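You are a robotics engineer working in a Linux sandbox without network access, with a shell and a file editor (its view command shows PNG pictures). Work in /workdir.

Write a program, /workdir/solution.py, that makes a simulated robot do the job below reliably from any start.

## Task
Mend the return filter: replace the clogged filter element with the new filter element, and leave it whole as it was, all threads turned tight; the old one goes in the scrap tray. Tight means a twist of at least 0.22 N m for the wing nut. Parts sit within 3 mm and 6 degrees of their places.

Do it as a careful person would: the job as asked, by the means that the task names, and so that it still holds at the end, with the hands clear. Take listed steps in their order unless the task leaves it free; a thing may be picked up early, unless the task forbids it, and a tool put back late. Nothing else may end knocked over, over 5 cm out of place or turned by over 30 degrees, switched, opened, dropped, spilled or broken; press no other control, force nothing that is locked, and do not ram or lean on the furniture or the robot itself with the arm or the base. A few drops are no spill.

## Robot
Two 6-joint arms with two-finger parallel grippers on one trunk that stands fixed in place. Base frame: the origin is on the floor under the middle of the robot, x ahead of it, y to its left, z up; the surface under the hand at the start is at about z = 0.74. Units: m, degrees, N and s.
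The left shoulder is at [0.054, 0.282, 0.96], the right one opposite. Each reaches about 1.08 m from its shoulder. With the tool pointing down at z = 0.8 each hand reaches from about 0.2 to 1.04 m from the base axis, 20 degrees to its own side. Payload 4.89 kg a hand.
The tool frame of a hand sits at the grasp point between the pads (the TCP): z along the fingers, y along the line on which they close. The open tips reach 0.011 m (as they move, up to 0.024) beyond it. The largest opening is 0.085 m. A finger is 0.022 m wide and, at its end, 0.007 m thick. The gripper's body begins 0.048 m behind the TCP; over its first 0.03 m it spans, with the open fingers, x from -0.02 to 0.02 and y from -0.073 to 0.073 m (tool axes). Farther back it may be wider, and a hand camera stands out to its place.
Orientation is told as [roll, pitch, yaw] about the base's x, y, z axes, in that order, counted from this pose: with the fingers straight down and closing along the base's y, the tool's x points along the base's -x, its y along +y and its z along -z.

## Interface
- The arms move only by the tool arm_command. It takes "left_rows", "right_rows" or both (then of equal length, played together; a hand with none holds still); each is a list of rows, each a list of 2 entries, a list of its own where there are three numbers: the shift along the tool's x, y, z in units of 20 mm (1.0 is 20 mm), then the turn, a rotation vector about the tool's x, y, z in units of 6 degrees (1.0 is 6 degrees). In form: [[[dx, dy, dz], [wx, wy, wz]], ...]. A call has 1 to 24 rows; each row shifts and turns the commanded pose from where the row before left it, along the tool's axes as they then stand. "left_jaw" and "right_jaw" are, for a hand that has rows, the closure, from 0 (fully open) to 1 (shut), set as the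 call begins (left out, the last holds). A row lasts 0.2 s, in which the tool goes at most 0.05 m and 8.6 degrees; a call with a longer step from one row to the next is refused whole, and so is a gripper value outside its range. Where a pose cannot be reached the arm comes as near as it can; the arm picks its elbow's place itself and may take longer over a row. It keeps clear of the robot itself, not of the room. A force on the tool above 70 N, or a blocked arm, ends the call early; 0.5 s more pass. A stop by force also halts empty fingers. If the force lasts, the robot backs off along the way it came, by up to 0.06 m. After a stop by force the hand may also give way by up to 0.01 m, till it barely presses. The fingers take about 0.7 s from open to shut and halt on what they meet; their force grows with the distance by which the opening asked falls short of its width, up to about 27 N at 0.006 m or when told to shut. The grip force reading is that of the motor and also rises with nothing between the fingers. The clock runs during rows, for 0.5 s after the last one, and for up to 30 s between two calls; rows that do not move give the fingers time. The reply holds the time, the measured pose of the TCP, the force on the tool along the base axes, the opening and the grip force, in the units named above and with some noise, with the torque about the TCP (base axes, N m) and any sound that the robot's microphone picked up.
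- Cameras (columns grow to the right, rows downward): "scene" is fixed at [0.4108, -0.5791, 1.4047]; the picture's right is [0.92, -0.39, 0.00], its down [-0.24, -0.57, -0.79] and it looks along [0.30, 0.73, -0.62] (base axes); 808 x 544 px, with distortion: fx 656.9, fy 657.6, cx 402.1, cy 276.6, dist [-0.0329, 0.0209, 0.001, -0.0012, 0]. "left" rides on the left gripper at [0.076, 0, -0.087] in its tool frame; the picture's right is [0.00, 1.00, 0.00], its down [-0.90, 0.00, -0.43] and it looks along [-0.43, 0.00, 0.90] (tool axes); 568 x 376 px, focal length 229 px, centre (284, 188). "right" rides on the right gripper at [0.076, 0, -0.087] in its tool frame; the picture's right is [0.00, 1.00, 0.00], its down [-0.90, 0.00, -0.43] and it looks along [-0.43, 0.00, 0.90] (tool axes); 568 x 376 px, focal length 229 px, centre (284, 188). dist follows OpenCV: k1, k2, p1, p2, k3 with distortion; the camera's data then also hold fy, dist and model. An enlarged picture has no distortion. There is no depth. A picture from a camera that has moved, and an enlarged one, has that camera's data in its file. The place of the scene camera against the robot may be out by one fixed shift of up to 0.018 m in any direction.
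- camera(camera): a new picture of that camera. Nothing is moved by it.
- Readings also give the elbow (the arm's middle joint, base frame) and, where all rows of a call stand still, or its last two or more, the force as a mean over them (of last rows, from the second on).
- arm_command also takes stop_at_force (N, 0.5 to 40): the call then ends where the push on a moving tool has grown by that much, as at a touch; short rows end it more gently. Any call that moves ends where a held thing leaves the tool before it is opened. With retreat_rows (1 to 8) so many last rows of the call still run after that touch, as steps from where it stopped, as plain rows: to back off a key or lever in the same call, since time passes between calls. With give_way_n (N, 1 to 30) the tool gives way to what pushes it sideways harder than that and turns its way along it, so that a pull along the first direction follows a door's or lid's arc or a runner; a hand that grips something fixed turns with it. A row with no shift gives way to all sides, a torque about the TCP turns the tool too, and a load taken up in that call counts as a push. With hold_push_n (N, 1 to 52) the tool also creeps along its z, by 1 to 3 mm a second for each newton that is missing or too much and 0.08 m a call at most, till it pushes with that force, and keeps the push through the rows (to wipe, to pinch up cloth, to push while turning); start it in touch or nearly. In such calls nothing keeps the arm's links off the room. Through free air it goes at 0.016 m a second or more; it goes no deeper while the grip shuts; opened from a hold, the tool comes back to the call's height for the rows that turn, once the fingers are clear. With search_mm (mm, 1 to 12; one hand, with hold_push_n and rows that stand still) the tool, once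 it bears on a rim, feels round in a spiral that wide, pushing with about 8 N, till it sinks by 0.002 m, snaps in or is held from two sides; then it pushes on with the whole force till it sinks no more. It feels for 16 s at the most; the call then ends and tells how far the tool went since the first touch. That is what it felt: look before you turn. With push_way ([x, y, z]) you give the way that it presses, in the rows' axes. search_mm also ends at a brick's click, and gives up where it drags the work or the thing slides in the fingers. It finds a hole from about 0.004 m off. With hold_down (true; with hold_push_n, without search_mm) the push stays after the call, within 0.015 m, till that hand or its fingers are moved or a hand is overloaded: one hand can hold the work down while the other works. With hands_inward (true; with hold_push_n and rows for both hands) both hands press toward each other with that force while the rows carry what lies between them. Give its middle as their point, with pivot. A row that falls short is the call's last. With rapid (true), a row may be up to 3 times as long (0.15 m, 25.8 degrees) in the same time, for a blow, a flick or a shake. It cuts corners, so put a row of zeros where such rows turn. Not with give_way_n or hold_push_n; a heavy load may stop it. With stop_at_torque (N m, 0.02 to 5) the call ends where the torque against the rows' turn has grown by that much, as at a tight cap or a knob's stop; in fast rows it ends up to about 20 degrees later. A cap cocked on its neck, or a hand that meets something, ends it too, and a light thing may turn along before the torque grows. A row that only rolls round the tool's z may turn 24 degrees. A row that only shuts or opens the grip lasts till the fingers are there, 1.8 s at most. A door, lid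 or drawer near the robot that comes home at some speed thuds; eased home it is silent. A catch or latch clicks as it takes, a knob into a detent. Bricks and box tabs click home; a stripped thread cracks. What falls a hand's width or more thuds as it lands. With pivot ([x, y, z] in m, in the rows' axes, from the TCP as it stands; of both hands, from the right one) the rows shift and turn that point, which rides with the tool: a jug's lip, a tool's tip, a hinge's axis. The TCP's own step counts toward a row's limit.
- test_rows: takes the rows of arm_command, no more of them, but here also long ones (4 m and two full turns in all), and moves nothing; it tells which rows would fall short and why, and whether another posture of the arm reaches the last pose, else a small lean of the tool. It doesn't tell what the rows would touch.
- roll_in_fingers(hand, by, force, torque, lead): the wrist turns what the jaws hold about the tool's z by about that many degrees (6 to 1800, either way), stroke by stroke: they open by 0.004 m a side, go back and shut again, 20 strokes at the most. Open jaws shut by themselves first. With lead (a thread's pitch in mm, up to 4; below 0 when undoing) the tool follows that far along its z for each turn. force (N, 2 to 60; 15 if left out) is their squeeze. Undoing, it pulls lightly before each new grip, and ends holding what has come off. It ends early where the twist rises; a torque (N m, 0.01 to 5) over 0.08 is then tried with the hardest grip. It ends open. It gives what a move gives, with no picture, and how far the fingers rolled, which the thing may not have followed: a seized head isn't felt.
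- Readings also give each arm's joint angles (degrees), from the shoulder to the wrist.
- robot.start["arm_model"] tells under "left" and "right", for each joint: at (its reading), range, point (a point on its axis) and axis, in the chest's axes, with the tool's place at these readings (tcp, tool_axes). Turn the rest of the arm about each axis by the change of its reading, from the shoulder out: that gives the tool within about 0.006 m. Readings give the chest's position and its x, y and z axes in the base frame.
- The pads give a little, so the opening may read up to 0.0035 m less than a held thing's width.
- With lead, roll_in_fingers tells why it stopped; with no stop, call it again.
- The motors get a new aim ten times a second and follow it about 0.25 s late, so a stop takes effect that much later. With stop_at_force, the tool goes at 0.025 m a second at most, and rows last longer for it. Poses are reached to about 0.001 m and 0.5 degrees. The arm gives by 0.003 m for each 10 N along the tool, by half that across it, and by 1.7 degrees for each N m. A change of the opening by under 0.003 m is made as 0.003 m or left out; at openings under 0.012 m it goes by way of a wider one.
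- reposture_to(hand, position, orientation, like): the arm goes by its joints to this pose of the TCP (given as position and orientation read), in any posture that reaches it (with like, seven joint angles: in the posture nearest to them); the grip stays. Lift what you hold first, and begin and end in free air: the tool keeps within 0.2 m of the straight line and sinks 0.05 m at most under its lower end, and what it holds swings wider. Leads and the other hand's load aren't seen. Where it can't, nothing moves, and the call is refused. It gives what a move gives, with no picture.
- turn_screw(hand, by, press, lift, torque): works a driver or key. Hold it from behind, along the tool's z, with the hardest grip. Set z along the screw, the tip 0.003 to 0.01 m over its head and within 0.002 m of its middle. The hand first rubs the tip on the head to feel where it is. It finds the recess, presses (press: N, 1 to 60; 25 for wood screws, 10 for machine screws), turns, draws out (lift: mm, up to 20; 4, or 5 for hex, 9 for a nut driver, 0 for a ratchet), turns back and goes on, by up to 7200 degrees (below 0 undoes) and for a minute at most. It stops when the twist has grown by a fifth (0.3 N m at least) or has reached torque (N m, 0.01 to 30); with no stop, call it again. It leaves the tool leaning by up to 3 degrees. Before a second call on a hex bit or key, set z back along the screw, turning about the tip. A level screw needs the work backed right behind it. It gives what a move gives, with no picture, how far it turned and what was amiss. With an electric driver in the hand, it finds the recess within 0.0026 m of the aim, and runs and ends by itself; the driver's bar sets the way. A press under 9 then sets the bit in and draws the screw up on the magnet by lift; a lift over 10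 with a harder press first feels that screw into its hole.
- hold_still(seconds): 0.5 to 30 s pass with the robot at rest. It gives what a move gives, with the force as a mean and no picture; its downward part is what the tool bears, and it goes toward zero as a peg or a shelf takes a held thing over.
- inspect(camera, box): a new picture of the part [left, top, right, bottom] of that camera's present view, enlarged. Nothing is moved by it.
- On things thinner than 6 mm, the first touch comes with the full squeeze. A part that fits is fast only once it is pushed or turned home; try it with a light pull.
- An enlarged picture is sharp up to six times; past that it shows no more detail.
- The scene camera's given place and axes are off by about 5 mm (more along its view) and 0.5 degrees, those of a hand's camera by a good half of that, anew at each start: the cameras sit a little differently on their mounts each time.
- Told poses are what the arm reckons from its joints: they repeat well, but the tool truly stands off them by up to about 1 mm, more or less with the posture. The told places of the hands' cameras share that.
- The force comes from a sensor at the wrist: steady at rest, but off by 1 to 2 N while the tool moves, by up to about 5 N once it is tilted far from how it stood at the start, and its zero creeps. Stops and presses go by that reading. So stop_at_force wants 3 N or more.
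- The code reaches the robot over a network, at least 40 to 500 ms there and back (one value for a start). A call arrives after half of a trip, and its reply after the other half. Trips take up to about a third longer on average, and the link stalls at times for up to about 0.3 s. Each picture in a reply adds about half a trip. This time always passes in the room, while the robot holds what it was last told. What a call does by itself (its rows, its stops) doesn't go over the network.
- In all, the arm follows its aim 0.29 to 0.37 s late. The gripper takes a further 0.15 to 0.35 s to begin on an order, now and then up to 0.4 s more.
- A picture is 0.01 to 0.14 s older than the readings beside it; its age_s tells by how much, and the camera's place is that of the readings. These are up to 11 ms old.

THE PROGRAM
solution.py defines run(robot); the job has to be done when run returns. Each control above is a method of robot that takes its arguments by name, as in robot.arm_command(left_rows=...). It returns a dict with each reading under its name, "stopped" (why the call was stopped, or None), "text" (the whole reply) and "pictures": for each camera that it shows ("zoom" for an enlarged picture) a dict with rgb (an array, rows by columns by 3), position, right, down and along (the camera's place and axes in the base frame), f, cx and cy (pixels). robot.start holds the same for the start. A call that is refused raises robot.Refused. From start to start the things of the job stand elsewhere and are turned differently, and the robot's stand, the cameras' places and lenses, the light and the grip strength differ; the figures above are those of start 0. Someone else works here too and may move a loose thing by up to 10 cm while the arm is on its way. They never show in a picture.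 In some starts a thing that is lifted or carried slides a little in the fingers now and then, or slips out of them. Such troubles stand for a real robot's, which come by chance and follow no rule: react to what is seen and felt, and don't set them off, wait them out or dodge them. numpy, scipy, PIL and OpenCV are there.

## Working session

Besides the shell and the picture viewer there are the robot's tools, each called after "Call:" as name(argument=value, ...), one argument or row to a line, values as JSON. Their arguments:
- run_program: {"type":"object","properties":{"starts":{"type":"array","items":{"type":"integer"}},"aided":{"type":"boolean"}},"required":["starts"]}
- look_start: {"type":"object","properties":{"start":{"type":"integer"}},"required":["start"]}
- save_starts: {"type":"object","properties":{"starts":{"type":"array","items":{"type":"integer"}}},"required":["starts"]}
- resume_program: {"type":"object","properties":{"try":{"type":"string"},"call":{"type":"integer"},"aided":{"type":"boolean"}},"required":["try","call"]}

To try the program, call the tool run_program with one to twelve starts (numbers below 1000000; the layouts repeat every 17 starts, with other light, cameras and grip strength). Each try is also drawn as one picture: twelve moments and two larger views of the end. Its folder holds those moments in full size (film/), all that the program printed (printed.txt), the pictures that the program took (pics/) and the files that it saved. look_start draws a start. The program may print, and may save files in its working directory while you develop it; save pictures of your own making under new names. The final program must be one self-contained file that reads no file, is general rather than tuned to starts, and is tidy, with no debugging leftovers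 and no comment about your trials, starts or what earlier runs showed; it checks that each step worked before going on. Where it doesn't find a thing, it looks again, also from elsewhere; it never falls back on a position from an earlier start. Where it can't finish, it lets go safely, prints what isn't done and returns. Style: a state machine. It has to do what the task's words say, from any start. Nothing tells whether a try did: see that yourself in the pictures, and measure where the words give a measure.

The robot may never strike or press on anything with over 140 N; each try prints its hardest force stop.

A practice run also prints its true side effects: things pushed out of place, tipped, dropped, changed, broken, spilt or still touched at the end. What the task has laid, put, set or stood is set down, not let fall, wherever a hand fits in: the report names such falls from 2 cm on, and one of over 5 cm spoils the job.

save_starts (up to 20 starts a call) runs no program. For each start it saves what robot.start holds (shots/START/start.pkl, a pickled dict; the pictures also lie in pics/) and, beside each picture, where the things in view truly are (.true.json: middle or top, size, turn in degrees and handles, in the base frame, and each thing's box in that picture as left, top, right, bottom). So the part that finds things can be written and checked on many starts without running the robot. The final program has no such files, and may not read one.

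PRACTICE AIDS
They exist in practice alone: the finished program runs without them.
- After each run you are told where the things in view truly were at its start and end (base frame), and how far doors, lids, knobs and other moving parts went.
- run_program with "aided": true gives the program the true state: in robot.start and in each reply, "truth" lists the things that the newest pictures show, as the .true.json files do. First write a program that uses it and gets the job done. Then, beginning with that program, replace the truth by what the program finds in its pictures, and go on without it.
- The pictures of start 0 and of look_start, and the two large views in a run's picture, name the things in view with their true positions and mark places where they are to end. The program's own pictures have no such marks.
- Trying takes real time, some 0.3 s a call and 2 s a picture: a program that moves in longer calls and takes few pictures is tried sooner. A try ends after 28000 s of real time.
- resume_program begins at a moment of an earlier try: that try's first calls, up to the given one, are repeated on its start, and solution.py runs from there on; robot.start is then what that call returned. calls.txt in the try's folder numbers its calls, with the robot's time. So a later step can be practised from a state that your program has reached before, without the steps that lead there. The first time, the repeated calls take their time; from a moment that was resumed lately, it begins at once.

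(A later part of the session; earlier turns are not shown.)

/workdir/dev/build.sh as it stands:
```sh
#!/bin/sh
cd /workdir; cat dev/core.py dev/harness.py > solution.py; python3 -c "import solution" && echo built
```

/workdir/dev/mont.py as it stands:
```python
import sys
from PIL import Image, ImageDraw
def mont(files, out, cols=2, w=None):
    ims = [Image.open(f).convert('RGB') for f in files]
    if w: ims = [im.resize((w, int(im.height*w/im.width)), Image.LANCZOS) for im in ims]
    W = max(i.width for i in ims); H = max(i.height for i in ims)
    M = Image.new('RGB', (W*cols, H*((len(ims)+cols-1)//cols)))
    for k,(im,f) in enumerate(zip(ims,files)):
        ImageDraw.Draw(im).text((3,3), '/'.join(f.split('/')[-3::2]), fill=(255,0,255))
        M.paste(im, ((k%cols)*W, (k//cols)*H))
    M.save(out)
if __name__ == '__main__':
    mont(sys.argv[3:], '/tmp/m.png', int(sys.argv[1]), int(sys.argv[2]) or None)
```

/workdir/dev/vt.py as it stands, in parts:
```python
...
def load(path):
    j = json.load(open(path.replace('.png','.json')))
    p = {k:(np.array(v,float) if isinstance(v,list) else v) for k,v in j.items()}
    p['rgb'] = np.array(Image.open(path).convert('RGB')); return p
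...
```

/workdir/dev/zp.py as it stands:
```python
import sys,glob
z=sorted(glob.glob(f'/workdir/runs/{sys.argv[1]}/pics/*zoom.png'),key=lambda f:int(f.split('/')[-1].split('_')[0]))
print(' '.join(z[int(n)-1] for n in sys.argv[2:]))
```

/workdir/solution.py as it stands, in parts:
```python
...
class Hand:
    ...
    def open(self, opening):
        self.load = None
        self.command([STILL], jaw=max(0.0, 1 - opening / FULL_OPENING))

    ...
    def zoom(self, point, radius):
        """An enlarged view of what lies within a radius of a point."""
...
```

```bash
cd /workdir; python3 dev/mont.py 3 560 $(python3 dev/zp.py 026_start43 5 6) $(python3 dev/zp.py 024_start43 6); sed -n 66,80p runs/026_start43/log.txt | cut -c1-200; head -n 3 runs/026_start43/calls.txt; grep -n "inspect" runs/026_start43/calls.txt | sed -n 20,34p
```

```text
49 inspect z5 [229, 42, 334, 111]
      POSE ing nut z5 span=0.012 score=0.95 m=[ 0.6172 -0.1141  0.7485] ax=[-0.09  1.    0.  ] 1.0s T e=[-1 -1 -1] tilt 90 yaw 6.0
50 t=349 r n4 d=[74.2 13.4  0. ] w=[  0.    0.  -27.6] p=[0.6175, -0.1144, 1.0446] o=[0.1, -0.2, 27.7] F=[-0.6, 0.2, -0.5] Tz=0.02 op=0.0624 g=0.1  
51 t=350 r n4 d=[  0.   0. 117.] w=[0. 0. 0.] p=[0.6174, -0.1142, 0.9278] o=[0.0, 0.0, 27.7] F=[-0.5, 0.0, -0.3] Tz=0.03 op=0.0624 g=0.1  
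52 inspect z6 [235, 114, 330, 177]
      POSE ing nut z6 span=0.0025 score=0.80 m=[ 0.6176 -0.1139  0.7485] ax=[-0.09  1.    0.  ] 0.8s T e=[ 0 -1 -1] tilt 90 yaw 6.0
>> rescue
53 t=352 r n2 d=[-0.3  0.2 -0.2] w=[ 0.   0.  27.6] p=[0.6174, -0.1141, 0.9279] o=[0.0, 0.0, -0.1] F=[-0.5, 0.5, -0.7] Tz=0.0 op=0.0624 g=0.1  
>> grope right
54 t=354 r n1 d=[0 0 0] w=[0 0 0] ht_jaw=0.31 p=[0.6174, -0.114, 0.9279] o=[0.0, 0.0, 0.0] F=[-0.5, 1.0, -0.7] Tz=0.0 op=0.0582 g=0.2  
55 t=356 r n4 d=[ 2.7  3.7 -0. ] w=[ 0.  0. 85.] p=[0.617, -0.1085, 0.9279] o=[0.1, 0.2, -85.1] F=[-0.2, 0.0, -0.8] Tz=0.01 op=0.0582 g=0.0  
56 t=357 r n4 d=[ -0.1   0.  138.6] w=[0. 0. 0.] p=[0.6168, -0.1084, 0.7896] o=[0.0, 0.2, -85.0] F=[-0.2, 0.2, -0.6] Tz=0.02 op=0.0582 g=0.0  
57 t=360 r n9 d=[ 0.   0.  25.6] w=[0. 0. 0.] _force=4.00 p=[0.6171, -0.1087, 0.7644] o=[0.0, 0.2, -85.0] F=[-0.5, 0.1, -0.2] Tz=0.03 op=0.0582 g=0.1  
58 t=361 r n1 d=[0 0 0] w=[0 0 0] ht_jaw=1.00 p=[0.6168, -0.1085, 0.7652] o=[0.0, 0.2, -85.0] F=[-0.5, 0.0, 2.7] Tz=0.0 op=0.0163 g=35.1  
!! SETBACK grope the fingers didn't close on the wing nut
1 1.9 s arm_command
2 2.1 s camera
3 2.8 s inspect
88:88 128.3 s inspect
99:99 143.9 s inspect
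112:112 162.0 s inspect
125:125 179.6 s inspect
126:126 181.1 s inspect
127:127 182.5 s inspect
128:128 184.0 s inspect
129:129 188.0 s inspect
130:130 189.6 s inspect
131:131 191.0 s inspect
132:132 192.6 s inspect
135:135 196.0 s inspect
138:138 200.7 s inspect
156:156 234.9 s inspect
157:157 236.5 s inspect
```

View /tmp/m.png

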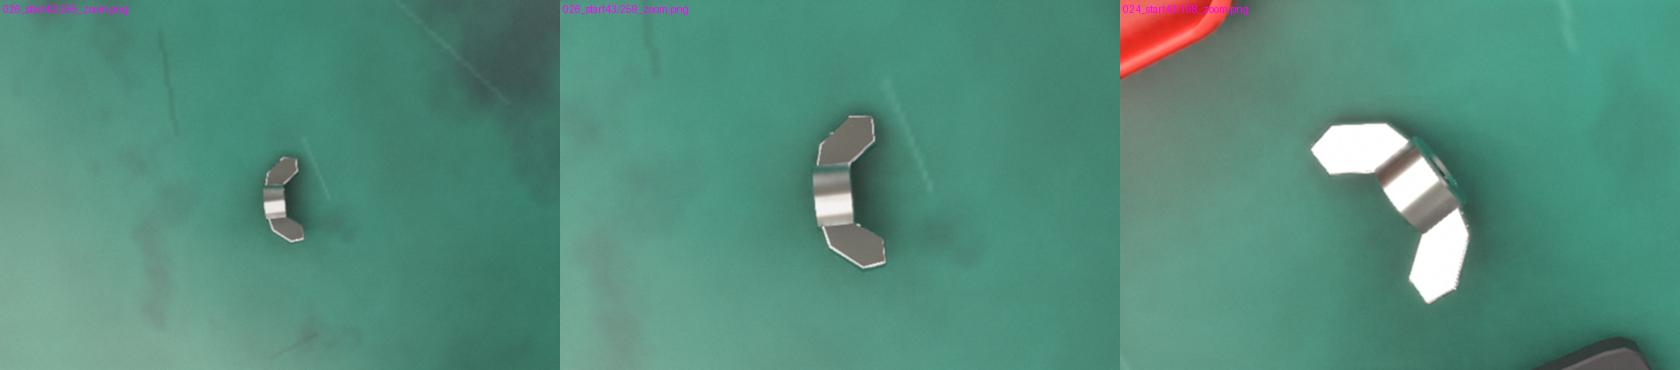

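```bash
cd /workdir; sh dev/build.sh; python3 -m py_compile solution.py; tail -n 3 solution.py
```

```text
built
    except BaseException:
        _log(_tb.format_exc()); raise
    finally: _flush()
```

Call:
run_program(
  starts=[53,54,55,56,57,58,59,60,61,62,63,64],
  aided=true,
)

```text
start 53: the program ran to its end; ended at 716 s after 535 calls; force stops 0; side effects: none; picture: runs/027_start53/film.png
truly, at the start (base frame, m): new filter element middle [0.833, 0.162, 0.762], turned -88.0 degrees; filter housing middle [0.835, 0.04, 0.82], turned -90.0 degrees; sealing collar middle [0.835, 0.04, 0.866], turned -90.0 degrees; wing nut middle [0.835, 0.04, 0.879], turned -90.0 degrees; filter scrap top [0.875, -0.185, 0.744], turned -90.0 degrees; scrap tray middle [0.875, -0.185, 0.757], turned -90.0 degrees
truly, at the end (base frame, m): new filter element middle [0.835, 0.04, 0.807], turned -89.0 degrees; bypass disc middle [0.835, 0.04, 0.833], turned -90.0 degrees; magnet ring middle [0.836, 0.04, 0.841], turned -90.0 degrees; element spring middle [0.836, 0.04, 0.851], turned -90.0 degrees; filter housing middle [0.835, 0.039, 0.82], turned -91.0 degrees; sealing collar middle [0.835, 0.04, 0.866], turned -91.0 degrees; wing nut middle [0.835, 0.04, 0.879], turned -98.0 degrees; clogged filter element middle [0.868, -0.182, 0.766], turned -90.0 degrees; filter scrap top [0.875, -0.185, 0.744], turned -90.0 degrees
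The filter is mended, with 0.37 N m on the wing nut, and the clogged element is in the scrap tray.

start 54: the program ran to its end; ended at 721 s after 552 calls; force stops 0; side effects: none; picture: runs/027_start54/film.png
truly, at the start (base frame, m): new filter element middle [0.802, 0.306, 0.762], turned -41.0 degrees; filter housing middle [0.835, 0.09, 0.82], turned -90.0 degrees; sealing collar middle [0.835, 0.09, 0.866], turned -90.0 degrees; wing nut middle [0.835, 0.09, 0.879], turned -90.0 degrees; filter scrap top [0.875, -0.135, 0.744], turned -90.0 degrees
truly, at the end (base frame, m): bypass disc middle [0.835, 0.09, 0.833], turned -92.0 degrees; element spring middle [0.836, 0.09, 0.851], turned -92.0 degrees; filter housing middle [0.835, 0.09, 0.82], turned -91.0 degrees; sealing collar middle [0.835, 0.09, 0.866], turned -91.0 degrees; wing nut middle [0.835, 0.09, 0.879], turned -98.0 degrees; clogged filter element middle [0.87, -0.135, 0.766], turned -90.0 degrees; filter scrap top [0.875, -0.135, 0.744], turned -90.0 degrees
The filter is mended, with 0.37 N m on the wing nut, and the clogged element is in the scrap tray.

start 55: the program ran to its end; ended at 958 s after 581 calls; force stops 0; side effects: none; picture: runs/027_start55/film.png
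truly, at the start (base frame, m): new filter element middle [0.927, 0.269, 0.762], turned -126.0 degrees; filter housing middle [0.835, 0.09, 0.82], turned -90.0 degrees; sealing collar middle [0.835, 0.09, 0.866], turned -90.0 degrees; wing nut middle [0.835, 0.09, 0.879], turned -90.0 degrees; filter scrap top [0.875, -0.135, 0.744], turned -90.0 degrees
truly, at the end (base frame, m): new filter element middle [0.835, 0.09, 0.807], turned -127.0 degrees; magnet ring middle [0.835, 0.09, 0.841], turned -90.0 degrees; element spring middle [0.835, 0.089, 0.851], turned -90.0 degrees; filter housing middle [0.835, 0.09, 0.82], turned -90.0 degrees; sealing collar middle [0.835, 0.09, 0.866], turned -90.0 degrees; wing nut middle [0.835, 0.09, 0.879], turned 81.0 degrees; clogged filter element middle [0.869, -0.133, 0.766], turned -93.0 degrees; filter scrap top [0.875, -0.135, 0.744], turned -90.0 degrees
SCRAP: the clogged filter element slipped out
The filter is mended, with 0.37 N m on the wing nut, and the clogged element is in the scrap tray.

start 56: the program ran to its end; ended at 915 s after 647 calls; force stops 0; side effects: none; picture: runs/027_start56/film.png
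truly, at the start (base frame, m): new filter element middle [0.646, 0.044, 0.762], turned 147.0 degrees; filter housing middle [0.735, -0.01, 0.82], turned -90.0 degrees; sealing collar middle [0.735, -0.01, 0.866], turned -90.0 degrees; wing nut middle [0.735, -0.01, 0.879], turned -90.0 degrees; filter scrap top [0.775, -0.235, 0.744], turned -90.0 degrees; scrap tray middle [0.775, -0.235, 0.757], turned -90.0 degrees; filter head middle [0.735, -0.01, 0.814], turned -90.0 degrees
truly, at the end (base frame, m): new filter element middle [0.735, -0.01, 0.807], turned -28.0 degrees; filter housing middle [0.735, -0.01, 0.82], turned -91.0 degrees; sealing collar middle [0.735, -0.011, 0.866], turned -91.0 degrees; wing nut middle [0.735, -0.01, 0.879], turned -94.0 degrees; clogged filter element middle [0.774, -0.234, 0.766], turned -90.0 degrees; filter scrap top [0.775, -0.235, 0.744], turned -90.0 degrees; scrap tray middle [0.775, -0.235, 0.757], turned -90.0 degrees
BUILD: the new filter element is no longer where it was
BUILD: the new filter element slipped out
BUILD: the right arm was stopped in row 5 (right hand): the held thing left the tool; the commanded pose is now the measured one
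The filter is mended, with 0.33 N m on the wing nut, and the clogged element is in the scrap tray.

start 57: the program ran to its end; ended at 833 s after 498 calls; force stops 0; side effects: none; picture: runs/027_start57/film.png
truly, at the start (base frame, m): new filter element middle [0.67, 0.345, 0.762], turned 1.0 degrees; filter housing middle [0.685, 0.09, 0.82], turned -90.0 degrees; sealing collar middle [0.685, 0.09, 0.866], turned -90.0 degrees; wing nut middle [0.685, 0.09, 0.879], turned -90.0 degrees; filter scrap top [0.725, -0.135, 0.744], turned -90.0 degrees; scrap tray middle [0.725, -0.135, 0.757], turned -90.0 degrees; filter head middle [0.685, 0.09, 0.814], turned -90.0 degrees
truly, at the end (base frame, m): filter housing middle [0.685, 0.09, 0.82], turned -91.0 degrees; clogged filter element middle [0.724, -0.134, 0.766], turned -90.0 degrees; filter scrap top [0.725, -0.135, 0.744], turned -90.0 degrees
The filter is mended, with 0.33 N m on the wing nut, and the clogged element is in the scrap tray.

start 58: the program ran to its end; ended at 754 s after 551 calls; force stops 0; side effects: none; picture: runs/027_start58/film.png
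truly, at the start (base frame, m): new filter element middle [0.864, 0.283, 0.762], turned 127.0 degrees; filter housing middle [0.785, 0.14, 0.82], turned -90.0 degrees; sealing collar middle [0.785, 0.14, 0.866], turned -90.0 degrees; wing nut middle [0.785, 0.14, 0.879], turned -90.0 degrees; filter scrap top [0.825, -0.085, 0.744], turned -90.0 degrees; filter head middle [0.785, 0.14, 0.814], turned -90.0 degrees; scrap tray middle [0.825, -0.085, 0.757], turned -90.0 degrees
truly, at the end (base frame, m): new filter element middle [0.785, 0.139, 0.807], turned 126.0 degrees; filter housing middle [0.785, 0.14, 0.82], turned -90.0 degrees; sealing collar middle [0.785, 0.14, 0.866], turned -90.0 degrees; wing nut middle [0.785, 0.14, 0.879], turned 26.0 degrees; clogged filter element middle [0.822, -0.084, 0.766], turned -90.0 degrees; filter scrap top [0.825, -0.085, 0.744], turned -90.0 degrees
The filter is mended, with 0.34 N m on the wing nut, and the clogged element is in the scrap tray.

start 59: the program ran to its end; ended at 700 s after 524 calls; force stops 0; side effects: none; picture: runs/027_start59/film.png
truly, at the start (base frame, m): new filter element middle [0.868, 0.234, 0.762], turned 154.0 degrees; filter housing middle [0.835, 0.04, 0.82], turned -90.0 degrees; sealing collar middle [0.835, 0.04, 0.866], turned -90.0 degrees; wing nut middle [0.835, 0.04, 0.879], turned -90.0 degrees; filter scrap top [0.875, -0.185, 0.744], turned -90.0 degrees
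truly, at the end (base frame, m): new filter element middle [0.835, 0.04, 0.807], turned 153.0 degrees; bypass disc middle [0.835, 0.04, 0.833], turned -90.0 degrees; magnet ring middle [0.835, 0.039, 0.841], turned -90.0 degrees; element spring middle [0.836, 0.04, 0.851], turned -86.0 degrees; filter housing middle [0.835, 0.04, 0.82], turned -91.0 degrees; sealing collar middle [0.835, 0.04, 0.866], turned -91.0 degrees; wing nut middle [0.835, 0.04, 0.879], turned -98.0 degrees; clogged filter element middle [0.868, -0.187, 0.766], turned -90.0 degrees; filter scrap top [0.875, -0.185, 0.744], turned -90.0 degrees
The filter is mended, with 0.39 N m on the wing nut, and the clogged element is in the scrap tray.

start 60: the program ran to its end; ended at 814 s after 576 calls; force stops 0; side effects: none; picture: runs/027_start60/film.png
truly, at the start (base frame, m): new filter element middle [0.787, 0.287, 0.762], turned -25.0 degrees; filter housing middle [0.785, -0.01, 0.82], turned -90.0 degrees; sealing collar middle [0.785, -0.01, 0.866], turned -90.0 degrees; wing nut middle [0.785, -0.01, 0.879], turned -90.0 degrees; filter scrap top [0.825, -0.235, 0.744], turned -90.0 degrees; filter head middle [0.785, -0.01, 0.814], turned -90.0 degrees; scrap tray middle [0.825, -0.235, 0.757], turned -90.0 degrees
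truly, at the end (base frame, m): new filter element middle [0.785, -0.01, 0.807], turned -26.0 degrees; filter housing middle [0.785, -0.01, 0.82], turned -91.0 degrees; sealing collar middle [0.785, -0.01, 0.866], turned -91.0 degrees; wing nut middle [0.785, -0.01, 0.879], turned 83.0 degrees; clogged filter element middle [0.823, -0.235, 0.766], turned -90.0 degrees; filter scrap top [0.825, -0.235, 0.744], turned -90.0 degrees
BUILD: the bypass disc is no longer where it was
The filter is mended, with 0.34 N m on the wing nut, and the clogged element is in the scrap tray.

start 61: the program ran to its end; ended at 840 s after 533 calls; force stops 0; side effects: none; picture: runs/027_start61/film.png
truly, at the start (base frame, m): new filter element middle [0.803, 0.201, 0.762], turned -127.0 degrees; filter housing middle [0.735, -0.06, 0.82], turned -90.0 degrees; sealing collar middle [0.735, -0.06, 0.866], turned -90.0 degrees; wing nut middle [0.735, -0.06, 0.879], turned -90.0 degrees; filter scrap top [0.775, -0.285, 0.744], turned -90.0 degrees
truly, at the end (base frame, m): new filter element middle [0.735, -0.06, 0.807], turned -127.0 degrees; filter housing middle [0.735, -0.06, 0.82], turned -91.0 degrees; sealing collar middle [0.735, -0.06, 0.866], turned -91.0 degrees; wing nut middle [0.735, -0.06, 0.879], turned -98.0 degrees; clogged filter element middle [0.775, -0.285, 0.766], turned -90.0 degrees; filter scrap top [0.775, -0.285, 0.744], turned -90.0 degrees; scrap tray middle [0.775, -0.285, 0.757], turned -90.0 degrees
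The filter is mended, with 0.37 N m on the wing nut, and the clogged element is in the scrap tray.

start 62: the program ran to its end; ended at 960 s after 567 calls; force stops 0; side effects: none; picture: runs/027_start62/film.png
truly, at the start (base frame, m): new filter element middle [0.916, 0.309, 0.762], turned -144.0 degrees; filter housing middle [0.835, 0.14, 0.82], turned -90.0 degrees; sealing collar middle [0.835, 0.14, 0.866], turned -90.0 degrees; wing nut middle [0.835, 0.14, 0.879], turned -90.0 degrees; filter scrap top [0.875, -0.085, 0.744], turned -90.0 degrees
truly, at the end (base frame, m): new filter element middle [0.835, 0.14, 0.807], turned -145.0 degrees; magnet ring middle [0.835, 0.139, 0.841], turned -90.0 degrees; element spring middle [0.835, 0.139, 0.851], turned -90.0 degrees; filter housing middle [0.835, 0.14, 0.82], turned -90.0 degrees; sealing collar middle [0.835, 0.14, 0.866], turned -90.0 degrees; wing nut middle [0.835, 0.14, 0.879], turned 84.0 degrees; clogged filter element middle [0.873, -0.085, 0.766], turned -90.0 degrees; filter scrap top [0.875, -0.085, 0.744], turned -90.0 degrees
STRIP: the filter housing slipped out
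The filter is mended, with 0.33 N m on the wing nut, and the clogged element is in the scrap tray.

start 63: the program ran to its end; ended at 860 s after 533 calls; force stops 0; side effects: none; picture: runs/027_start63/film.png
truly, at the start (base frame, m): new filter element middle [0.834, 0.232, 0.762], turned 61.0 degrees; filter housing middle [0.785, 0.04, 0.82], turned -90.0 degrees; sealing collar middle [0.785, 0.04, 0.866], turned -90.0 degrees; wing nut middle [0.785, 0.04, 0.879], turned -90.0 degrees; filter scrap top [0.825, -0.185, 0.744], turned -90.0 degrees; scrap tray middle [0.825, -0.185, 0.757], turned -90.0 degrees
truly, at the end (base frame, m): new filter element middle [0.785, 0.04, 0.807], turned 60.0 degrees; magnet ring middle [0.785, 0.039, 0.841], turned -91.0 degrees; element spring middle [0.785, 0.039, 0.851], turned -90.0 degrees; filter housing middle [0.785, 0.039, 0.82], turned -91.0 degrees; sealing collar middle [0.785, 0.04, 0.866], turned -91.0 degrees; wing nut middle [0.785, 0.04, 0.879], turned -98.0 degrees; clogged filter element middle [0.82, -0.186, 0.766], turned -92.0 degrees; filter scrap top [0.825, -0.185, 0.744], turned -90.0 degrees
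The filter is mended, with 0.35 N m on the wing nut, and the clogged element is in the scrap tray.

start 64: the program ran to its end; ended at 897 s after 547 calls; force stops 0; side effects: none; picture: runs/027_start64/film.png
truly, at the start (base frame, m): new filter element middle [0.678, 0.148, 0.762], turned 86.0 degrees; filter housing middle [0.785, 0.14, 0.82], turned -90.0 degrees; sealing collar middle [0.785, 0.14, 0.866], turned -90.0 degrees; wing nut middle [0.785, 0.14, 0.879], turned -90.0 degrees; filter scrap top [0.825, -0.085, 0.744], turned -90.0 degrees; scrap tray middle [0.825, -0.085, 0.757], turned -90.0 degrees
truly, at the end (base frame, m): new filter element middle [0.785, 0.14, 0.807], turned 85.0 degrees; filter housing middle [0.785, 0.14, 0.82], turned -91.0 degrees; sealing collar middle [0.785, 0.14, 0.866], turned -91.0 degrees; wing nut middle [0.785, 0.14, 0.879], turned 84.0 degrees; clogged filter element middle [0.822, -0.084, 0.766], turned -90.0 degrees; filter scrap top [0.825, -0.085, 0.744], turned -90.0 degrees
The filter is mended, with 0.32 N m on the wing nut, and the clogged element is in the scrap tray.
```

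```bash
cd /workdir; grep -n "SETBACK\|span=0.00\|>> rescue\|>> tip_up\|HOLD new\|thud" runs/027_start56/log.txt | cut -c1-220; echo; tail -n 22 runs/027_start57/log.txt | cut -c1-200; grep "FIT NUT" runs/027_start57/log.txt | tail -n 1; grep wing_angle runs/027_start57/log.txt | tail -n 1; grep HOLD runs/027_start57/log.txt | cut -c1-200
```

```text
351:!! SETBACK pick the new filter element is no longer where it was
386:      POSE element z54 span=0.0036666666666666666 score=0.74 m=[0.5692 0.1021 0.762 ] ax=[0. 0. 1.] 0.3s T e=[1 0 0] tilt 0 yaw 152.0
410:!! SETBACK carry the new filter element slipped out
433:      POSE element z62 span=0.0036666666666666666 score=0.73 m=[0.6175 0.0461 0.762 ] ax=[0. 0. 1.] 0.3s T e=[1 0 0] tilt 0 yaw 145.0
456:309 t=434 r n5 d=[ -85.9  -40.7 -132.9] w=[0. 0. 0.] p=[0.7043, 0.0054, 0.9519] o=[0.2, 0.0, 0.0] F=[1.1, 0.6, -1.4] Tz=-0.02 op=0.0331 g=0.0 STOP stopped in row 5 (right hand): the held thing left the tool; the comm
457:!! SETBACK carry the right arm was stopped in row 5 (right hand): the held thing left the tool; the commanded pose is now the measured one
493:      POSE element z77 span=0.0036666666666666666 score=0.04 m=[ 0.7362 -0.0066  0.795 ] ax=[0. 0. 1.] 1.4s T e=[ 135 -159   33] tilt 90 yaw 81.0
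523:      POSE element z87 span=0.0036666666666666666 score=0.05 m=[ 0.7327 -0.0106  0.795 ] ax=[0. 0. 1.] 1.6s T e=[ 132 -163   33] tilt 90 yaw 81.0
541:      POSE element z91 span=0.0036666666666666666 score=0.77 m=[0.6014 0.1515 0.7623] ax=[-0.98  0.17  0.  ] 0.3s T e=[0 0 0] tilt 90 yaw 81.0
542:>> rescue
551:>> tip_up right
582:      POSE element z94 span=0.0036666666666666666 score=0.68 m=[ 0.6001 -0.2227  0.762 ] ax=[0. 0. 1.] 0.3s T e=[0 0 0] tilt 0 yaw -27.0
609:      HOLD new filter element held=[-0.31 -0.33 51.73] slid=-0.1 [([0.735, -0.01, 0.922], 0)] [ 0.7359 -0.0104  0.9003]

482 t=807 l n1 d=[0. 0. 0.] w=[0.  0.  7.6] p=[0.6851, 0.0904, 0.8982] o=[0.1, 0.0, -117.8] F=[1.2, -0.3, -0.5] Tz=0.41 op=0.0166 g=32.5  
483 t=809 l n4 d=[0 0 0] w=[0 0 0] p=[0.6851, 0.0904, 0.8982] o=[0.1, 0.0, -118.2] F=[0.9, 0.2, -0.4] Tz=0.2 op=0.0166 g=32.2  
484 t=810 l n1 d=[0. 0. 0.] w=[0.  0.  4.4] p=[0.685, 0.0904, 0.8982] o=[0.3, 0.1, -122.1] F=[2.9, -1.6, 0.4] Tz=0.51 op=0.017 g=32.8  
485 t=812 l n4 d=[0 0 0] w=[0 0 0] p=[0.6849, 0.0904, 0.8982] o=[0.3, 0.1, -122.5] F=[2.9, -1.1, 0.7] Tz=0.26 op=0.017 g=32.7  
486 t=813 l n1 d=[0. 0. 0.] w=[0.  0.  2.5] p=[0.685, 0.0904, 0.8982] o=[0.1, 0.0, -124.3] F=[3.2, -1.1, 0.0] Tz=0.57 op=0.017 g=32.8  
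487 t=815 l n4 d=[0 0 0] w=[0 0 0] p=[0.6849, 0.0904, 0.8982] o=[0.1, 0.0, -124.8] F=[2.7, -0.9, 0.2] Tz=0.3 op=0.017 g=32.5  
488 t=816 l n1 d=[0. 0. 0.] w=[0.  0.  2.5] p=[0.6851, 0.0904, 0.8982] o=[0.2, 0.0, -127.0] F=[0.3, 0.6, 0.5] Tz=0.59 op=0.017 g=32.7  
489 t=818 l n4 d=[0 0 0] w=[0 0 0] p=[0.6851, 0.0904, 0.8982] o=[0.2, 0.0, -127.4] F=[1.0, -0.2, -0.4] Tz=0.32 op=0.017 g=33.3  
490 t=820 l n1 d=[0 0 0] w=[0 0 0] ft_jaw=0.35 p=[0.6845, 0.0906, 0.898] o=[-0.1, -0.1, -127.9] F=[-0.1, 0.4, -0.6] Tz=0.01 op=0.0548 g=0.0  
>> check
491 t=821 l n1 d=[  0.    0.  -29.8] w=[-0.1  0.1  0.5] p=[0.684, 0.091, 0.928] o=[-0.1, -0.1, -128.5] F=[1.1, 0.0, -0.7] Tz=-0.01 op=0.0548 g=0.0  
492 t=823 l n6 d=[-0.4 -0.1  0. ] w=[   0.     0.  -128.4] p=[0.6845, 0.0895, 0.9282] o=[0.0, -0.1, 0.0] F=[0.5, 0.1, -0.5] Tz=0.01 op=0.0551 g=0.1  
493 inspect z89 [190, 137, 381, 264]
      FIT FILTER z89 score=0.69 c=[0.6848 0.0906 0.881 ] dg=[0.13 0.5  0.  ] T [0.685, 0.09, 0.814] [0.748, 0.881] tilt 0
494 t=826 l n8 d=[ -91.  -210.1    0.1] w=[0. 0. 0.] p=[0.7753, -0.1203, 0.928] o=[0.1, -0.2, -0.1] F=[0.3, 0.1, 0.0] Tz=0.01 op=0.0548 g=0.0  
495 camera z89 
      find_tray [ 0.724 -0.134  0.744]
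>> locate left clogged filter element
496 t=828 l n1 d=[-0.3  0.2  0. ] w=[0. 0. 0.] p=[0.7754, -0.1202, 0.9282] o=[0.0, -0.1, 0.0] F=[0.7, 0.1, 0.1] Tz=0.01 op=0.0548 g=0.1  
497 inspect z90 [203, 61, 336, 149]
      FIT ELEM z90 score=0.91 c=[ 0.7235 -0.1339  0.788 ] dg=[-0.32 -0.11  0.  ] T [0.724, -0.134, 0.766] [0.744, 0.788] tilt 0
498 t=833 l n18 d=[ 275.6  540.1 -121.9] w=[0. 0. 0.] p=[0.5, 0.4206, 1.0496] o=[-0.2, -0.2, -0.1] F=[0.5, -0.6, -0.8] Tz=0.01 op=0.0551 g=0.0  
      FIT NUT z77 score=0.85 c=[0.6844 0.0907 0.8886] dg=[-0.26  0.55  7.6 ] T [0.685, 0.09, 0.886] [0.877, 0.896] tilt 0
      wing_angle (90.0, [92.0], [0.87], np.float64(0.8715))
      HOLD new filter element held=[-1.11  0.13 51.63] slid=0.0 [([0.685, 0.09, 0.924], 0)] [0.6851 0.0906 0.9019]
      HOLD bypass disc held=[-0.63  0.09 24.41] slid=-0.2 [([0.684, 0.089, 0.899], 0)] [0.6842 0.0898 0.8947]
      HOLD magnet ring held=[-0.35  0.15 24.92] slid=-0.1 [([0.684, 0.09, 0.899], 0)] [0.6844 0.0905 0.8947]
      HOLD element spring held=[-0.42  0.   25.42] slid=0.1 [([0.685, 0.09, 0.902], 0)] [0.6846 0.09   0.8962]
      HOLD filter housing held=[-0.57  0.05 72.44] slid=0.0 [([0.685, 0.09, 0.961], 0)] [0.6843 0.0905 0.9184]
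      HOLD sealing collar held=[-1.2   0.14 25.84] slid=-0.1 [([0.685, 0.09, 0.899], 0)] [0.6847 0.0901 0.8955]
      HOLD wing nut held=[ 0.32  0.13 27.66] slid=0.0 [([0.685, 0.09, 0.905], 0)] [0.6843 0.0908 0.8952]
```

```bash
cd /workdir; cp dev/core.py dev/core_027.py; cp dev/core.py solution.py; python3 -m py_compile solution.py; diff dev/core_021.py solution.py; grep -c "" solution.py
```

```text
78a79
> ON_WINGS = 129                # the tilt of the nut when it rests on its wing tips
101a103,107
> def on_end(axis):
>     """Whether a part with this axis stands, either way up, rather than lies."""
>     return abs(axis[2]) > 0.9
> 
> 
310,311c316,318
<         for angle in range(0, 360 if part in UNDERSIDES else 180, 5):
<             turn = turned(UP, angle) @ turned((0, 1, 0), 90)
---
>         for turn in (turned(UP, angle) @ turned((0, 1, 0), tilt)
>                      for tilt in ((90, ON_WINGS) if part is NUT else (90,))
>                      for angle in range(0, 360 if part in UNDERSIDES else 180, 5)):
313,314c320
<             axis = at_level(turn[:, 2], 0)
<             yield TABLE + part.width / 2, axis, (points + face) @ turn.T, ways @ turn.T
---
>             yield TABLE + part.width / 2, turn[:, 2], (points + face) @ turn.T, ways @ turn.T
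341c347
<         scores = scores[tuple(cells.T)] * free * (FACE_WEIGHT if axis[2] else 1)
---
>         scores = scores[tuple(cells.T)] * free * (FACE_WEIGHT if on_end(axis) else 1)
677c683,684
<         self.scrapped = self.tight = False
---
>         self.scrapped = False             # whether the old element was seen in the tray
>         self.twist = 0.0                  # what the wing nut was felt to bear, in N m
698c705,706
<         print("The filter is mended, and the clogged element is in the scrap tray.")
---
>         print(f"The filter is mended, with {self.twist:.2f} N m on the wing nut, "
>               "and the clogged element is in the scrap tray.")
713c721
<         return State.CHECK if self.tight else State.TIGHTEN
---
>         return State.TIGHTEN if self.twist < TIGHT else State.CHECK
785,787c793
<         hand = self.main
<         if hand.spare_reach(self.tray + 0.1 * UP) < 0.015:
<             hand = max(self.hands, key=lambda hand: hand.spare_reach(self.tray))
---
>         hand = self.hand_for_tray()
796,800c802
<         self.find_tray(hand)
<         self.locate(hand, OLD)
<         self.missing, self.scrapped = None, apart(self.loose[OLD], self.tray) < 0.045
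<         if not self.scrapped:
<             raise Setback("the old element isn't in the tray")
---
>         self.check_tray(hand)
829,830c831,832
<                 self.tight = self.pull_tight(hand, idle)
<                 if self.tight:
---
>                 self.twist = self.pull_tight(hand, idle)
>                 if self.twist >= TIGHT:
838c840
<         self.travel(hand, self.stud)
---
>         self.travel(hand, self.stud, yaw=0)
841c843
<             self.tight = False
---
>             self.twist = 0.0
843c845,846
<         self.retire(hand)
---
>         self.check_tray(self.use(self.hand_for_tray()))
>         self.retire(self.busy)
872c875
<             raise Impasse(f"the {part.name} is nowhere to be seen")
---
>             raise Impasse(f"the {part.name} is nowhere to be seen within reach")
891,892c894,895
<         """Take the fallen part to a free spot, and there turn its top up by a quarter turn."""
<         part, middle = self.missing, self.fallen.middle
---
>         """Take the fallen part to a free spot, and there tip it into its next higher posture."""
>         part, (middle, axis, _) = self.missing, self.fallen
894,895d896
<         if hand.spare_reach(middle) < -0.015:
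<             raise Impasse(f"the {part.name} is out of reach")
900c901,903
<         if grip.tips_up:
---
>         if grip.tips_up and axis[2] < -0.5 and not on_end(axis):
>             self.tip_up(hand, ON_WINGS - 90)
>         elif grip.tips_up:
923c926
<         if not self.tight:
---
>         if self.twist < TIGHT:
935a939,943
>     def hand_for_tray(self):
>         if self.main.spare_reach(self.tray + 0.1 * UP) > 0.015:
>             return self.main
>         return max(self.hands, key=lambda hand: hand.spare_reach(self.tray))
> 
1060a1069,1070
>         poses = [pose for pose in poses
>                  if max(hand.spare_reach(pose.middle) for hand in self.hands) > -0.015]
1117a1128,1136
>     def check_tray(self, hand):
>         """See that the old element stands well within the tray."""
>         self.scrapped = False
>         self.find_tray(hand)
>         self.locate(hand, OLD)
>         self.missing, self.scrapped = None, apart(self.loose[OLD], self.tray) < 0.045
>         if not self.scrapped:
>             raise Setback("the old element isn't in the tray")
> 
1169c1188
<         if axis[2]:
---
>         if on_end(axis):
1402c1421
<         """Turn the gripped nut on in small steps. True once it bears the wanted twist at rest."""
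---
>         """Turn the gripped nut on in small steps till it is tight; returns its twist at rest."""
1406c1425
<         return twist >= TIGHT
---
>         return twist
1429
```

Call:
run_program(
  starts=[65,66,67,68,69,70,71,72,73,74,75,76],
)

```text
start 65: the program ran to its end; ended at 815 s after 580 calls; force stops 0; side effects: none; picture: runs/028_start65/film.png
truly, at the start (base frame, m): new filter element middle [0.776, 0.222, 0.762], turned 66.0 degrees; filter housing middle [0.835, 0.09, 0.82], turned -90.0 degrees; sealing collar middle [0.835, 0.09, 0.866], turned -90.0 degrees; wing nut middle [0.835, 0.09, 0.879], turned -90.0 degrees; filter scrap top [0.875, -0.135, 0.744], turned -90.0 degrees; filter head middle [0.835, 0.09, 0.814], turned -90.0 degrees
truly, at the end (base frame, m): new filter element middle [0.835, 0.09, 0.807], turned 65.0 degrees; bypass disc middle [0.835, 0.089, 0.833], turned -91.0 degrees; magnet ring middle [0.835, 0.09, 0.841], turned -91.0 degrees; element spring middle [0.835, 0.09, 0.851], turned -90.0 degrees; filter housing middle [0.835, 0.09, 0.82], turned -91.0 degrees; sealing collar middle [0.835, 0.09, 0.866], turned -91.0 degrees; wing nut middle [0.835, 0.09, 0.879], turned 82.0 degrees; clogged filter element middle [0.871, -0.135, 0.766], turned -90.0 degrees; filter scrap top [0.875, -0.135, 0.744], turned -90.0 degrees
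BUILD: the filter housing is no longer where it was
The filter is mended, with 0.32 N m on the wing nut, and the clogged element is in the scrap tray.

start 66: the program ran to its end; ended at 884 s after 600 calls; force stops 0; side effects: none; picture: runs/028_start66/film.png
truly, at the start (base frame, m): new filter element middle [0.869, 0.311, 0.762], turned 1.0 degrees; filter housing middle [0.885, 0.09, 0.82], turned -90.0 degrees; sealing collar middle [0.885, 0.09, 0.866], turned -90.0 degrees; wing nut middle [0.885, 0.09, 0.879], turned -90.0 degrees; filter scrap top [0.925, -0.135, 0.744], turned -90.0 degrees
truly, at the end (base frame, m): new filter element middle [0.885, 0.09, 0.807], turned 0.0 degrees; bypass disc middle [0.885, 0.09, 0.833], turned -87.0 degrees; magnet ring middle [0.885, 0.09, 0.841], turned -90.0 degrees; element spring middle [0.885, 0.09, 0.851], turned -91.0 degrees; filter housing middle [0.885, 0.09, 0.82], turned -91.0 degrees; sealing collar middle [0.885, 0.09, 0.866], turned -91.0 degrees; wing nut middle [0.885, 0.09, 0.879], turned 81.0 degrees; clogged filter element middle [0.918, -0.135, 0.766], turned -90.0 degrees; filter scrap top [0.925, -0.135, 0.744], turned -90.0 degrees
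BUILD: the element spring slipped out
The filter is mended, with 0.34 N m on the wing nut, and the clogged element is in the scrap tray.

start 67: the program ran to its end; ended at 987 s after 595 calls; force stops 0; side effects: none; picture: runs/028_start67/film.png
truly, at the start (base frame, m): new filter element middle [0.732, 0.038, 0.762], turned -16.0 degrees; filter housing middle [0.835, -0.06, 0.82], turned -90.0 degrees; sealing collar middle [0.835, -0.06, 0.866], turned -90.0 degrees; wing nut middle [0.835, -0.06, 0.879], turned -90.0 degrees; filter scrap top [0.875, -0.285, 0.744], turned -90.0 degrees; scrap tray middle [0.875, -0.285, 0.757], turned -90.0 degrees
truly, at the end (base frame, m): new filter element middle [0.835, -0.059, 0.807], turned -22.0 degrees; filter housing middle [0.835, -0.06, 0.82], turned -90.0 degrees; sealing collar middle [0.835, -0.06, 0.866], turned -90.0 degrees; wing nut middle [0.835, -0.06, 0.879], turned 81.0 degrees; clogged filter element middle [0.875, -0.284, 0.766], turned -90.0 degrees; filter scrap top [0.875, -0.285, 0.744], turned -90.0 degrees
BUILD: the new filter element is no longer where it was
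BUILD: the filter housing slipped out
The filter is mended, with 0.32 N m on the wing nut, and the clogged element is in the scrap tray.

start 68: the program ran to its end; ended at 706 s after 514 calls; force stops 0; side effects: none; picture: runs/028_start68/film.png
truly, at the start (base frame, m): new filter element middle [0.828, 0.149, 0.762], turned 99.0 degrees; filter housing middle [0.685, 0.04, 0.82], turned -90.0 degrees; sealing collar middle [0.685, 0.04, 0.866], turned -90.0 degrees; wing nut middle [0.685, 0.04, 0.879], turned -90.0 degrees; filter scrap top [0.725, -0.185, 0.744], turned -90.0 degrees
truly, at the end (base frame, m): filter housing middle [0.685, 0.04, 0.82], turned -90.0 degrees; sealing collar middle [0.685, 0.04, 0.866], turned -91.0 degrees; wing nut middle [0.685, 0.04, 0.879], turned -99.0 degrees; clogged filter element middle [0.724, -0.184, 0.766], turned -90.0 degrees; filter scrap top [0.725, -0.185, 0.744], turned -90.0 degrees; scrap tray middle [0.725, -0.185, 0.757], turned -90.0 degrees
BUILD: the element spring is no longer where it was
The filter is mended, with 0.48 N m on the wing nut, and the clogged element is in the scrap tray.

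start 69: the program ran to its end; ended at 924 s after 570 calls; force stops 0; side effects: none; picture: runs/028_start69/film.png
truly, at the start (base frame, m): new filter element middle [0.707, 0.223, 0.762], turned -97.0 degrees; filter housing middle [0.835, 0.09, 0.82], turned -90.0 degrees; sealing collar middle [0.835, 0.09, 0.866], turned -90.0 degrees; wing nut middle [0.835, 0.09, 0.879], turned -90.0 degrees; filter scrap top [0.875, -0.135, 0.744], turned -90.0 degrees; filter head middle [0.835, 0.09, 0.814], turned -90.0 degrees
truly, at the end (base frame, m): new filter element middle [0.835, 0.09, 0.807], turned -98.0 degrees; bypass disc middle [0.835, 0.089, 0.833], turned -88.0 degrees; magnet ring middle [0.836, 0.09, 0.841], turned -90.0 degrees; element spring middle [0.835, 0.09, 0.851], turned -91.0 degrees; filter housing middle [0.835, 0.09, 0.82], turned -90.0 degrees; sealing collar middle [0.835, 0.09, 0.866], turned -91.0 degrees; wing nut middle [0.835, 0.09, 0.879], turned -95.0 degrees; clogged filter element middle [0.871, -0.134, 0.766], turned -90.0 degrees; filter scrap top [0.875, -0.135, 0.744], turned -90.0 degrees
SCRAP: the clogged filter element slipped out
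The filter is mended, with 0.32 N m on the wing nut, and the clogged element is in the scrap tray.

start 70: the program ran to its end; ended at 794 s after 558 calls; force stops 0; side effects: none; picture: runs/028_start70/film.png
truly, at the start (base frame, m): new filter element middle [0.833, 0.162, 0.762], turned -88.0 degrees; filter housing middle [0.835, 0.04, 0.82], turned -90.0 degrees; sealing collar middle [0.835, 0.04, 0.866], turned -90.0 degrees; wing nut middle [0.835, 0.04, 0.879], turned -90.0 degrees; filter scrap top [0.875, -0.185, 0.744], turned -90.0 degrees
truly, at the end (base frame, m): new filter element middle [0.835, 0.04, 0.807], turned -86.0 degrees; filter housing middle [0.835, 0.04, 0.82], turned -88.0 degrees; sealing collar middle [0.835, 0.04, 0.866], turned -89.0 degrees; wing nut middle [0.835, 0.04, 0.879], turned 85.0 degrees; clogged filter element middle [0.868, -0.183, 0.766], turned -90.0 degrees; filter scrap top [0.875, -0.185, 0.744], turned -90.0 degrees
BUILD: the new filter element is no longer where it was
The filter is mended, with 0.32 N m on the wing nut, and the clogged element is in the scrap tray.

start 71: the program ran to its end; ended at 745 s after 558 calls; force stops 0; side effects: none; picture: runs/028_start71/film.png
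truly, at the start (base frame, m): new filter element middle [0.802, 0.306, 0.762], turned -41.0 degrees; filter housing middle [0.835, 0.09, 0.82], turned -90.0 degrees; sealing collar middle [0.835, 0.09, 0.866], turned -90.0 degrees; wing nut middle [0.835, 0.09, 0.879], turned -90.0 degrees; filter scrap top [0.875, -0.135, 0.744], turned -90.0 degrees; filter head middle [0.835, 0.09, 0.814], turned -90.0 degrees
truly, at the end (base frame, m): bypass disc middle [0.836, 0.09, 0.833], turned -90.0 degrees; element spring middle [0.836, 0.09, 0.851], turned -91.0 degrees; filter housing middle [0.835, 0.09, 0.82], turned -90.0 degrees; sealing collar middle [0.835, 0.09, 0.866], turned -90.0 degrees; wing nut middle [0.835, 0.09, 0.879], turned -95.0 degrees; clogged filter element middle [0.871, -0.135, 0.766], turned -90.0 degrees; filter scrap top [0.875, -0.135, 0.744], turned -90.0 degrees
The filter is mended, with 0.38 N m on the wing nut, and the clogged element is in the scrap tray.

start 72: the program ran to its end; ended at 1116 s after 606 calls; force stops 0; side effects: none; picture: runs/028_start72/film.png
truly, at the start (base frame, m): new filter element middle [0.927, 0.269, 0.762], turned -126.0 degrees; filter housing middle [0.835, 0.09, 0.82], turned -90.0 degrees; sealing collar middle [0.835, 0.09, 0.866], turned -90.0 degrees; wing nut middle [0.835, 0.09, 0.879], turned -90.0 degrees; filter scrap top [0.875, -0.135, 0.744], turned -90.0 degrees
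truly, at the end (base frame, m): new filter element middle [0.835, 0.09, 0.807], turned -127.0 degrees; bypass disc middle [0.836, 0.09, 0.833], turned -90.0 degrees; magnet ring middle [0.836, 0.09, 0.841], turned -90.0 degrees; element spring middle [0.836, 0.09, 0.851], turned -85.0 degrees; filter housing middle [0.836, 0.09, 0.82], turned -87.0 degrees; sealing collar middle [0.835, 0.09, 0.866], turned -90.0 degrees; wing nut middle [0.835, 0.09, 0.879], turned 69.0 degrees; clogged filter element middle [0.873, -0.134, 0.766], turned -90.0 degrees; filter scrap top [0.875, -0.135, 0.744], turned -90.0 degrees
BUILD: the element spring slipped out
The filter is mended, with 0.34 N m on the wing nut, and the clogged element is in the scrap tray.

start 73: the program ran to its end; ended at 809 s after 526 calls; force stops 0; side effects: none; picture: runs/028_start73/film.png
truly, at the start (base frame, m): new filter element middle [0.646, 0.044, 0.762], turned 147.0 degrees; filter housing middle [0.735, -0.01, 0.82], turned -90.0 degrees; sealing collar middle [0.735, -0.01, 0.866], turned -90.0 degrees; wing nut middle [0.735, -0.01, 0.879], turned -90.0 degrees; filter scrap top [0.775, -0.235, 0.744], turned -90.0 degrees
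truly, at the end (base frame, m): new filter element middle [0.735, -0.01, 0.807], turned 147.0 degrees; filter housing middle [0.735, -0.01, 0.82], turned -91.0 degrees; sealing collar middle [0.735, -0.01, 0.866], turned -91.0 degrees; wing nut middle [0.735, -0.01, 0.879], turned 82.0 degrees; clogged filter element middle [0.775, -0.235, 0.766], turned -90.0 degrees; filter scrap top [0.775, -0.235, 0.744], turned -90.0 degrees; scrap tray middle [0.775, -0.235, 0.757], turned -90.0 degrees
The filter is mended, with 0.33 N m on the wing nut, and the clogged element is in the scrap tray.

start 74: the program ran to its end; ended at 804 s after 529 calls; force stops 0; side effects: none; picture: runs/028_start74/film.png
truly, at the start (base frame, m): new filter element middle [0.67, 0.345, 0.762], turned 1.0 degrees; filter housing middle [0.685, 0.09, 0.82], turned -90.0 degrees; sealing collar middle [0.685, 0.09, 0.866], turned -90.0 degrees; wing nut middle [0.685, 0.09, 0.879], turned -90.0 degrees; filter scrap top [0.725, -0.135, 0.744], turned -90.0 degrees; scrap tray middle [0.725, -0.135, 0.757], turned -90.0 degrees; filter head middle [0.685, 0.09, 0.814], turned -90.0 degrees
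truly, at the end (base frame, m): filter housing middle [0.685, 0.09, 0.82], turned -90.0 degrees; sealing collar middle [0.685, 0.089, 0.866], turned -91.0 degrees; wing nut middle [0.685, 0.09, 0.879], turned 86.0 degrees; clogged filter element middle [0.724, -0.135, 0.766], turned -90.0 degrees; filter scrap top [0.725, -0.135, 0.744], turned -90.0 degrees
BUILD: the new filter element is no longer where it was
The filter is mended, with 0.32 N m on the wing nut, and the clogged element is in the scrap tray.

start 75: the program ran to its end; ended at 720 s after 537 calls; force stops 0; side effects: none; picture: runs/028_start75/film.png
truly, at the start (base frame, m): new filter element middle [0.864, 0.283, 0.762], turned 127.0 degrees; filter housing middle [0.785, 0.14, 0.82], turned -90.0 degrees; sealing collar middle [0.785, 0.14, 0.866], turned -90.0 degrees; wing nut middle [0.785, 0.14, 0.879], turned -90.0 degrees; filter scrap top [0.825, -0.085, 0.744], turned -90.0 degrees
truly, at the end (base frame, m): new filter element middle [0.785, 0.14, 0.807], turned 126.0 degrees; magnet ring middle [0.785, 0.14, 0.841], turned -90.0 degrees; filter housing middle [0.785, 0.14, 0.82], turned -91.0 degrees; sealing collar middle [0.785, 0.14, 0.866], turned -91.0 degrees; wing nut middle [0.785, 0.14, 0.879], turned 84.0 degrees; clogged filter element middle [0.824, -0.085, 0.766], turned -90.0 degrees; filter scrap top [0.825, -0.085, 0.744], turned -90.0 degrees
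STRIP: the magnet ring slipped out
The filter is mended, with 0.36 N m on the wing nut, and the clogged element is in the scrap tray.

start 76: the program ran to its end; ended at 923 s after 601 calls; force stops 0; side effects: none; picture: runs/028_start76/film.png
truly, at the start (base frame, m): new filter element middle [0.868, 0.234, 0.762], turned 154.0 degrees; filter housing middle [0.835, 0.04, 0.82], turned -90.0 degrees; sealing collar middle [0.835, 0.04, 0.866], turned -90.0 degrees; wing nut middle [0.835, 0.04, 0.879], turned -90.0 degrees; filter scrap top [0.875, -0.185, 0.744], turned -90.0 degrees
truly, at the end (base frame, m): filter housing middle [0.835, 0.039, 0.82], turned -91.0 degrees; sealing collar middle [0.835, 0.04, 0.866], turned -78.0 degrees; wing nut middle [0.835, 0.04, 0.879], turned -92.0 degrees; clogged filter element middle [0.868, -0.183, 0.766], turned -90.0 degrees; filter scrap top [0.875, -0.185, 0.744], turned -90.0 degrees
STRIP: the bypass disc slipped out
BUILD: the sealing collar slipped out
BUILD: the wing nut slipped out
The filter is mended, with 0.32 N m on the wing nut, and the clogged element is in the scrap tray.
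```

```bash
cd /workdir; for d in runs/028_start*; do cmp -s $d/solution.py solution.py && echo -n "same " || echo -n "DIFFERENT "; done; echo; grep -n -i "truth\|debug\|trial\|pickle\|np.load" solution.py; grep -n "^import\|^from" solution.py; awk 'length>100' solution.py | wc -l
python3 - <<'EOF'
import glob, json, re, numpy as np
from PIL import Image
studs={65:(.835,.09),66:(.885,.09),67:(.835,-.06),68:(.685,.04),69:(.835,.09),70:(.835,.04),71:(.835,.09),72:(.835,.09),73:(.735,-.01),74:(.685,.09),75:(.785,.14),76:(.835,.04)}
stack=[];last=[]
for s,xy in studs.items():
    z=sorted(glob.glob(f'runs/028_start{s}/pics/*zoom.png'),key=lambda f:int(f.split('/')[-1].split('_')[0]))
    pick=None;fin=None
    for f in z:
        j=json.load(open(f[:-3]+'json')); p=np.array(j['position'])
        if abs(np.hypot(*(p[:2]-xy))-.0763)>.008 or not 1.005<p[2]<1.025: continue
        ax=np.column_stack([j[k] for k in('right','down','along')]); l=(np.array([*xy,.881])-p)@ax
        u=j['f']*l[:2]/l[2]+(j['cx'],j['cy']); a=np.array(Image.open(f).convert('RGB')).astype(int)
        if abs(u[0]/a.shape[1]-.5)>.12 or abs(u[1]/a.shape[0]-.5)>.3: continue
        fin=f
        r,g,b=np.moveaxis(a,-1,0)
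        if ((r>110)&(g>.68*r)&(b<.5*g)&(r>g)).mean()>.02 and j['f']>1200: pick=f
    stack.append(pick); last.append(fin)
open('/tmp/stack.txt','w').write(' '.join(map(str,stack))); open('/tmp/last.txt','w').write(' '.join(map(str,last)))
print(*zip(stack,last),sep='\n')
EOF
python3 dev/mont.py 4 420 $(cat /tmp/stack.txt); cp /tmp/m.png /tmp/stack.png; python3 dev/mont.py 4 420 $(cat /tmp/last.txt); cp /tmp/m.png /tmp/last.png; cat runs/028_start*/printed.txt | sed 's/with 0\.[0-9]* N m/with X N m/' | sort | uniq -c
```

```text
same same same same same same same same same same same same 
12:import math
13:from collections import namedtuple
14:from enum import Enum, auto
16:import cv2
17:import numpy as np
18:from scipy import ndimage, optimize, spatial
19:from scipy.spatial.transform import Rotation
0
('runs/028_start65/pics/462_zoom.png', 'runs/028_start65/pics/627_zoom.png')
('runs/028_start66/pics/479_zoom.png', 'runs/028_start66/pics/649_zoom.png')
('runs/028_start67/pics/475_zoom.png', 'runs/028_start67/pics/648_zoom.png')
('runs/028_start68/pics/396_zoom.png', 'runs/028_start68/pics/560_zoom.png')
('runs/028_start69/pics/447_zoom.png', 'runs/028_start69/pics/619_zoom.png')
('runs/028_start70/pics/440_zoom.png', 'runs/028_start70/pics/605_zoom.png')
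('runs/028_start71/pics/423_zoom.png', 'runs/028_start71/pics/605_zoom.png')
('runs/028_start72/pics/490_zoom.png', 'runs/028_start72/pics/658_zoom.png')
('runs/028_start73/pics/397_zoom.png', 'runs/028_start73/pics/574_zoom.png')
('runs/028_start74/pics/414_zoom.png', 'runs/028_start74/pics/577_zoom.png')
('runs/028_start75/pics/420_zoom.png', 'runs/028_start75/pics/583_zoom.png')
('runs/028_start76/pics/427_zoom.png', 'runs/028_start76/pics/650_zoom.png')
      1 BUILD: the element spring is no longer where it was
      2 BUILD: the element spring slipped out
      1 BUILD: the filter housing is no longer where it was
      1 BUILD: the filter housing slipped out
      3 BUILD: the new filter element is no longer where it was
      1 BUILD: the sealing collar slipped out
      1 BUILD: the wing nut slipped out
      1 SCRAP: the clogged filter element slipped out
      1 STRIP: the bypass disc slipped out
      1 STRIP: the magnet ring slipped out
     12 The filter is mended, with X N m on the wing nut, and the clogged element is in the scrap tray.
```

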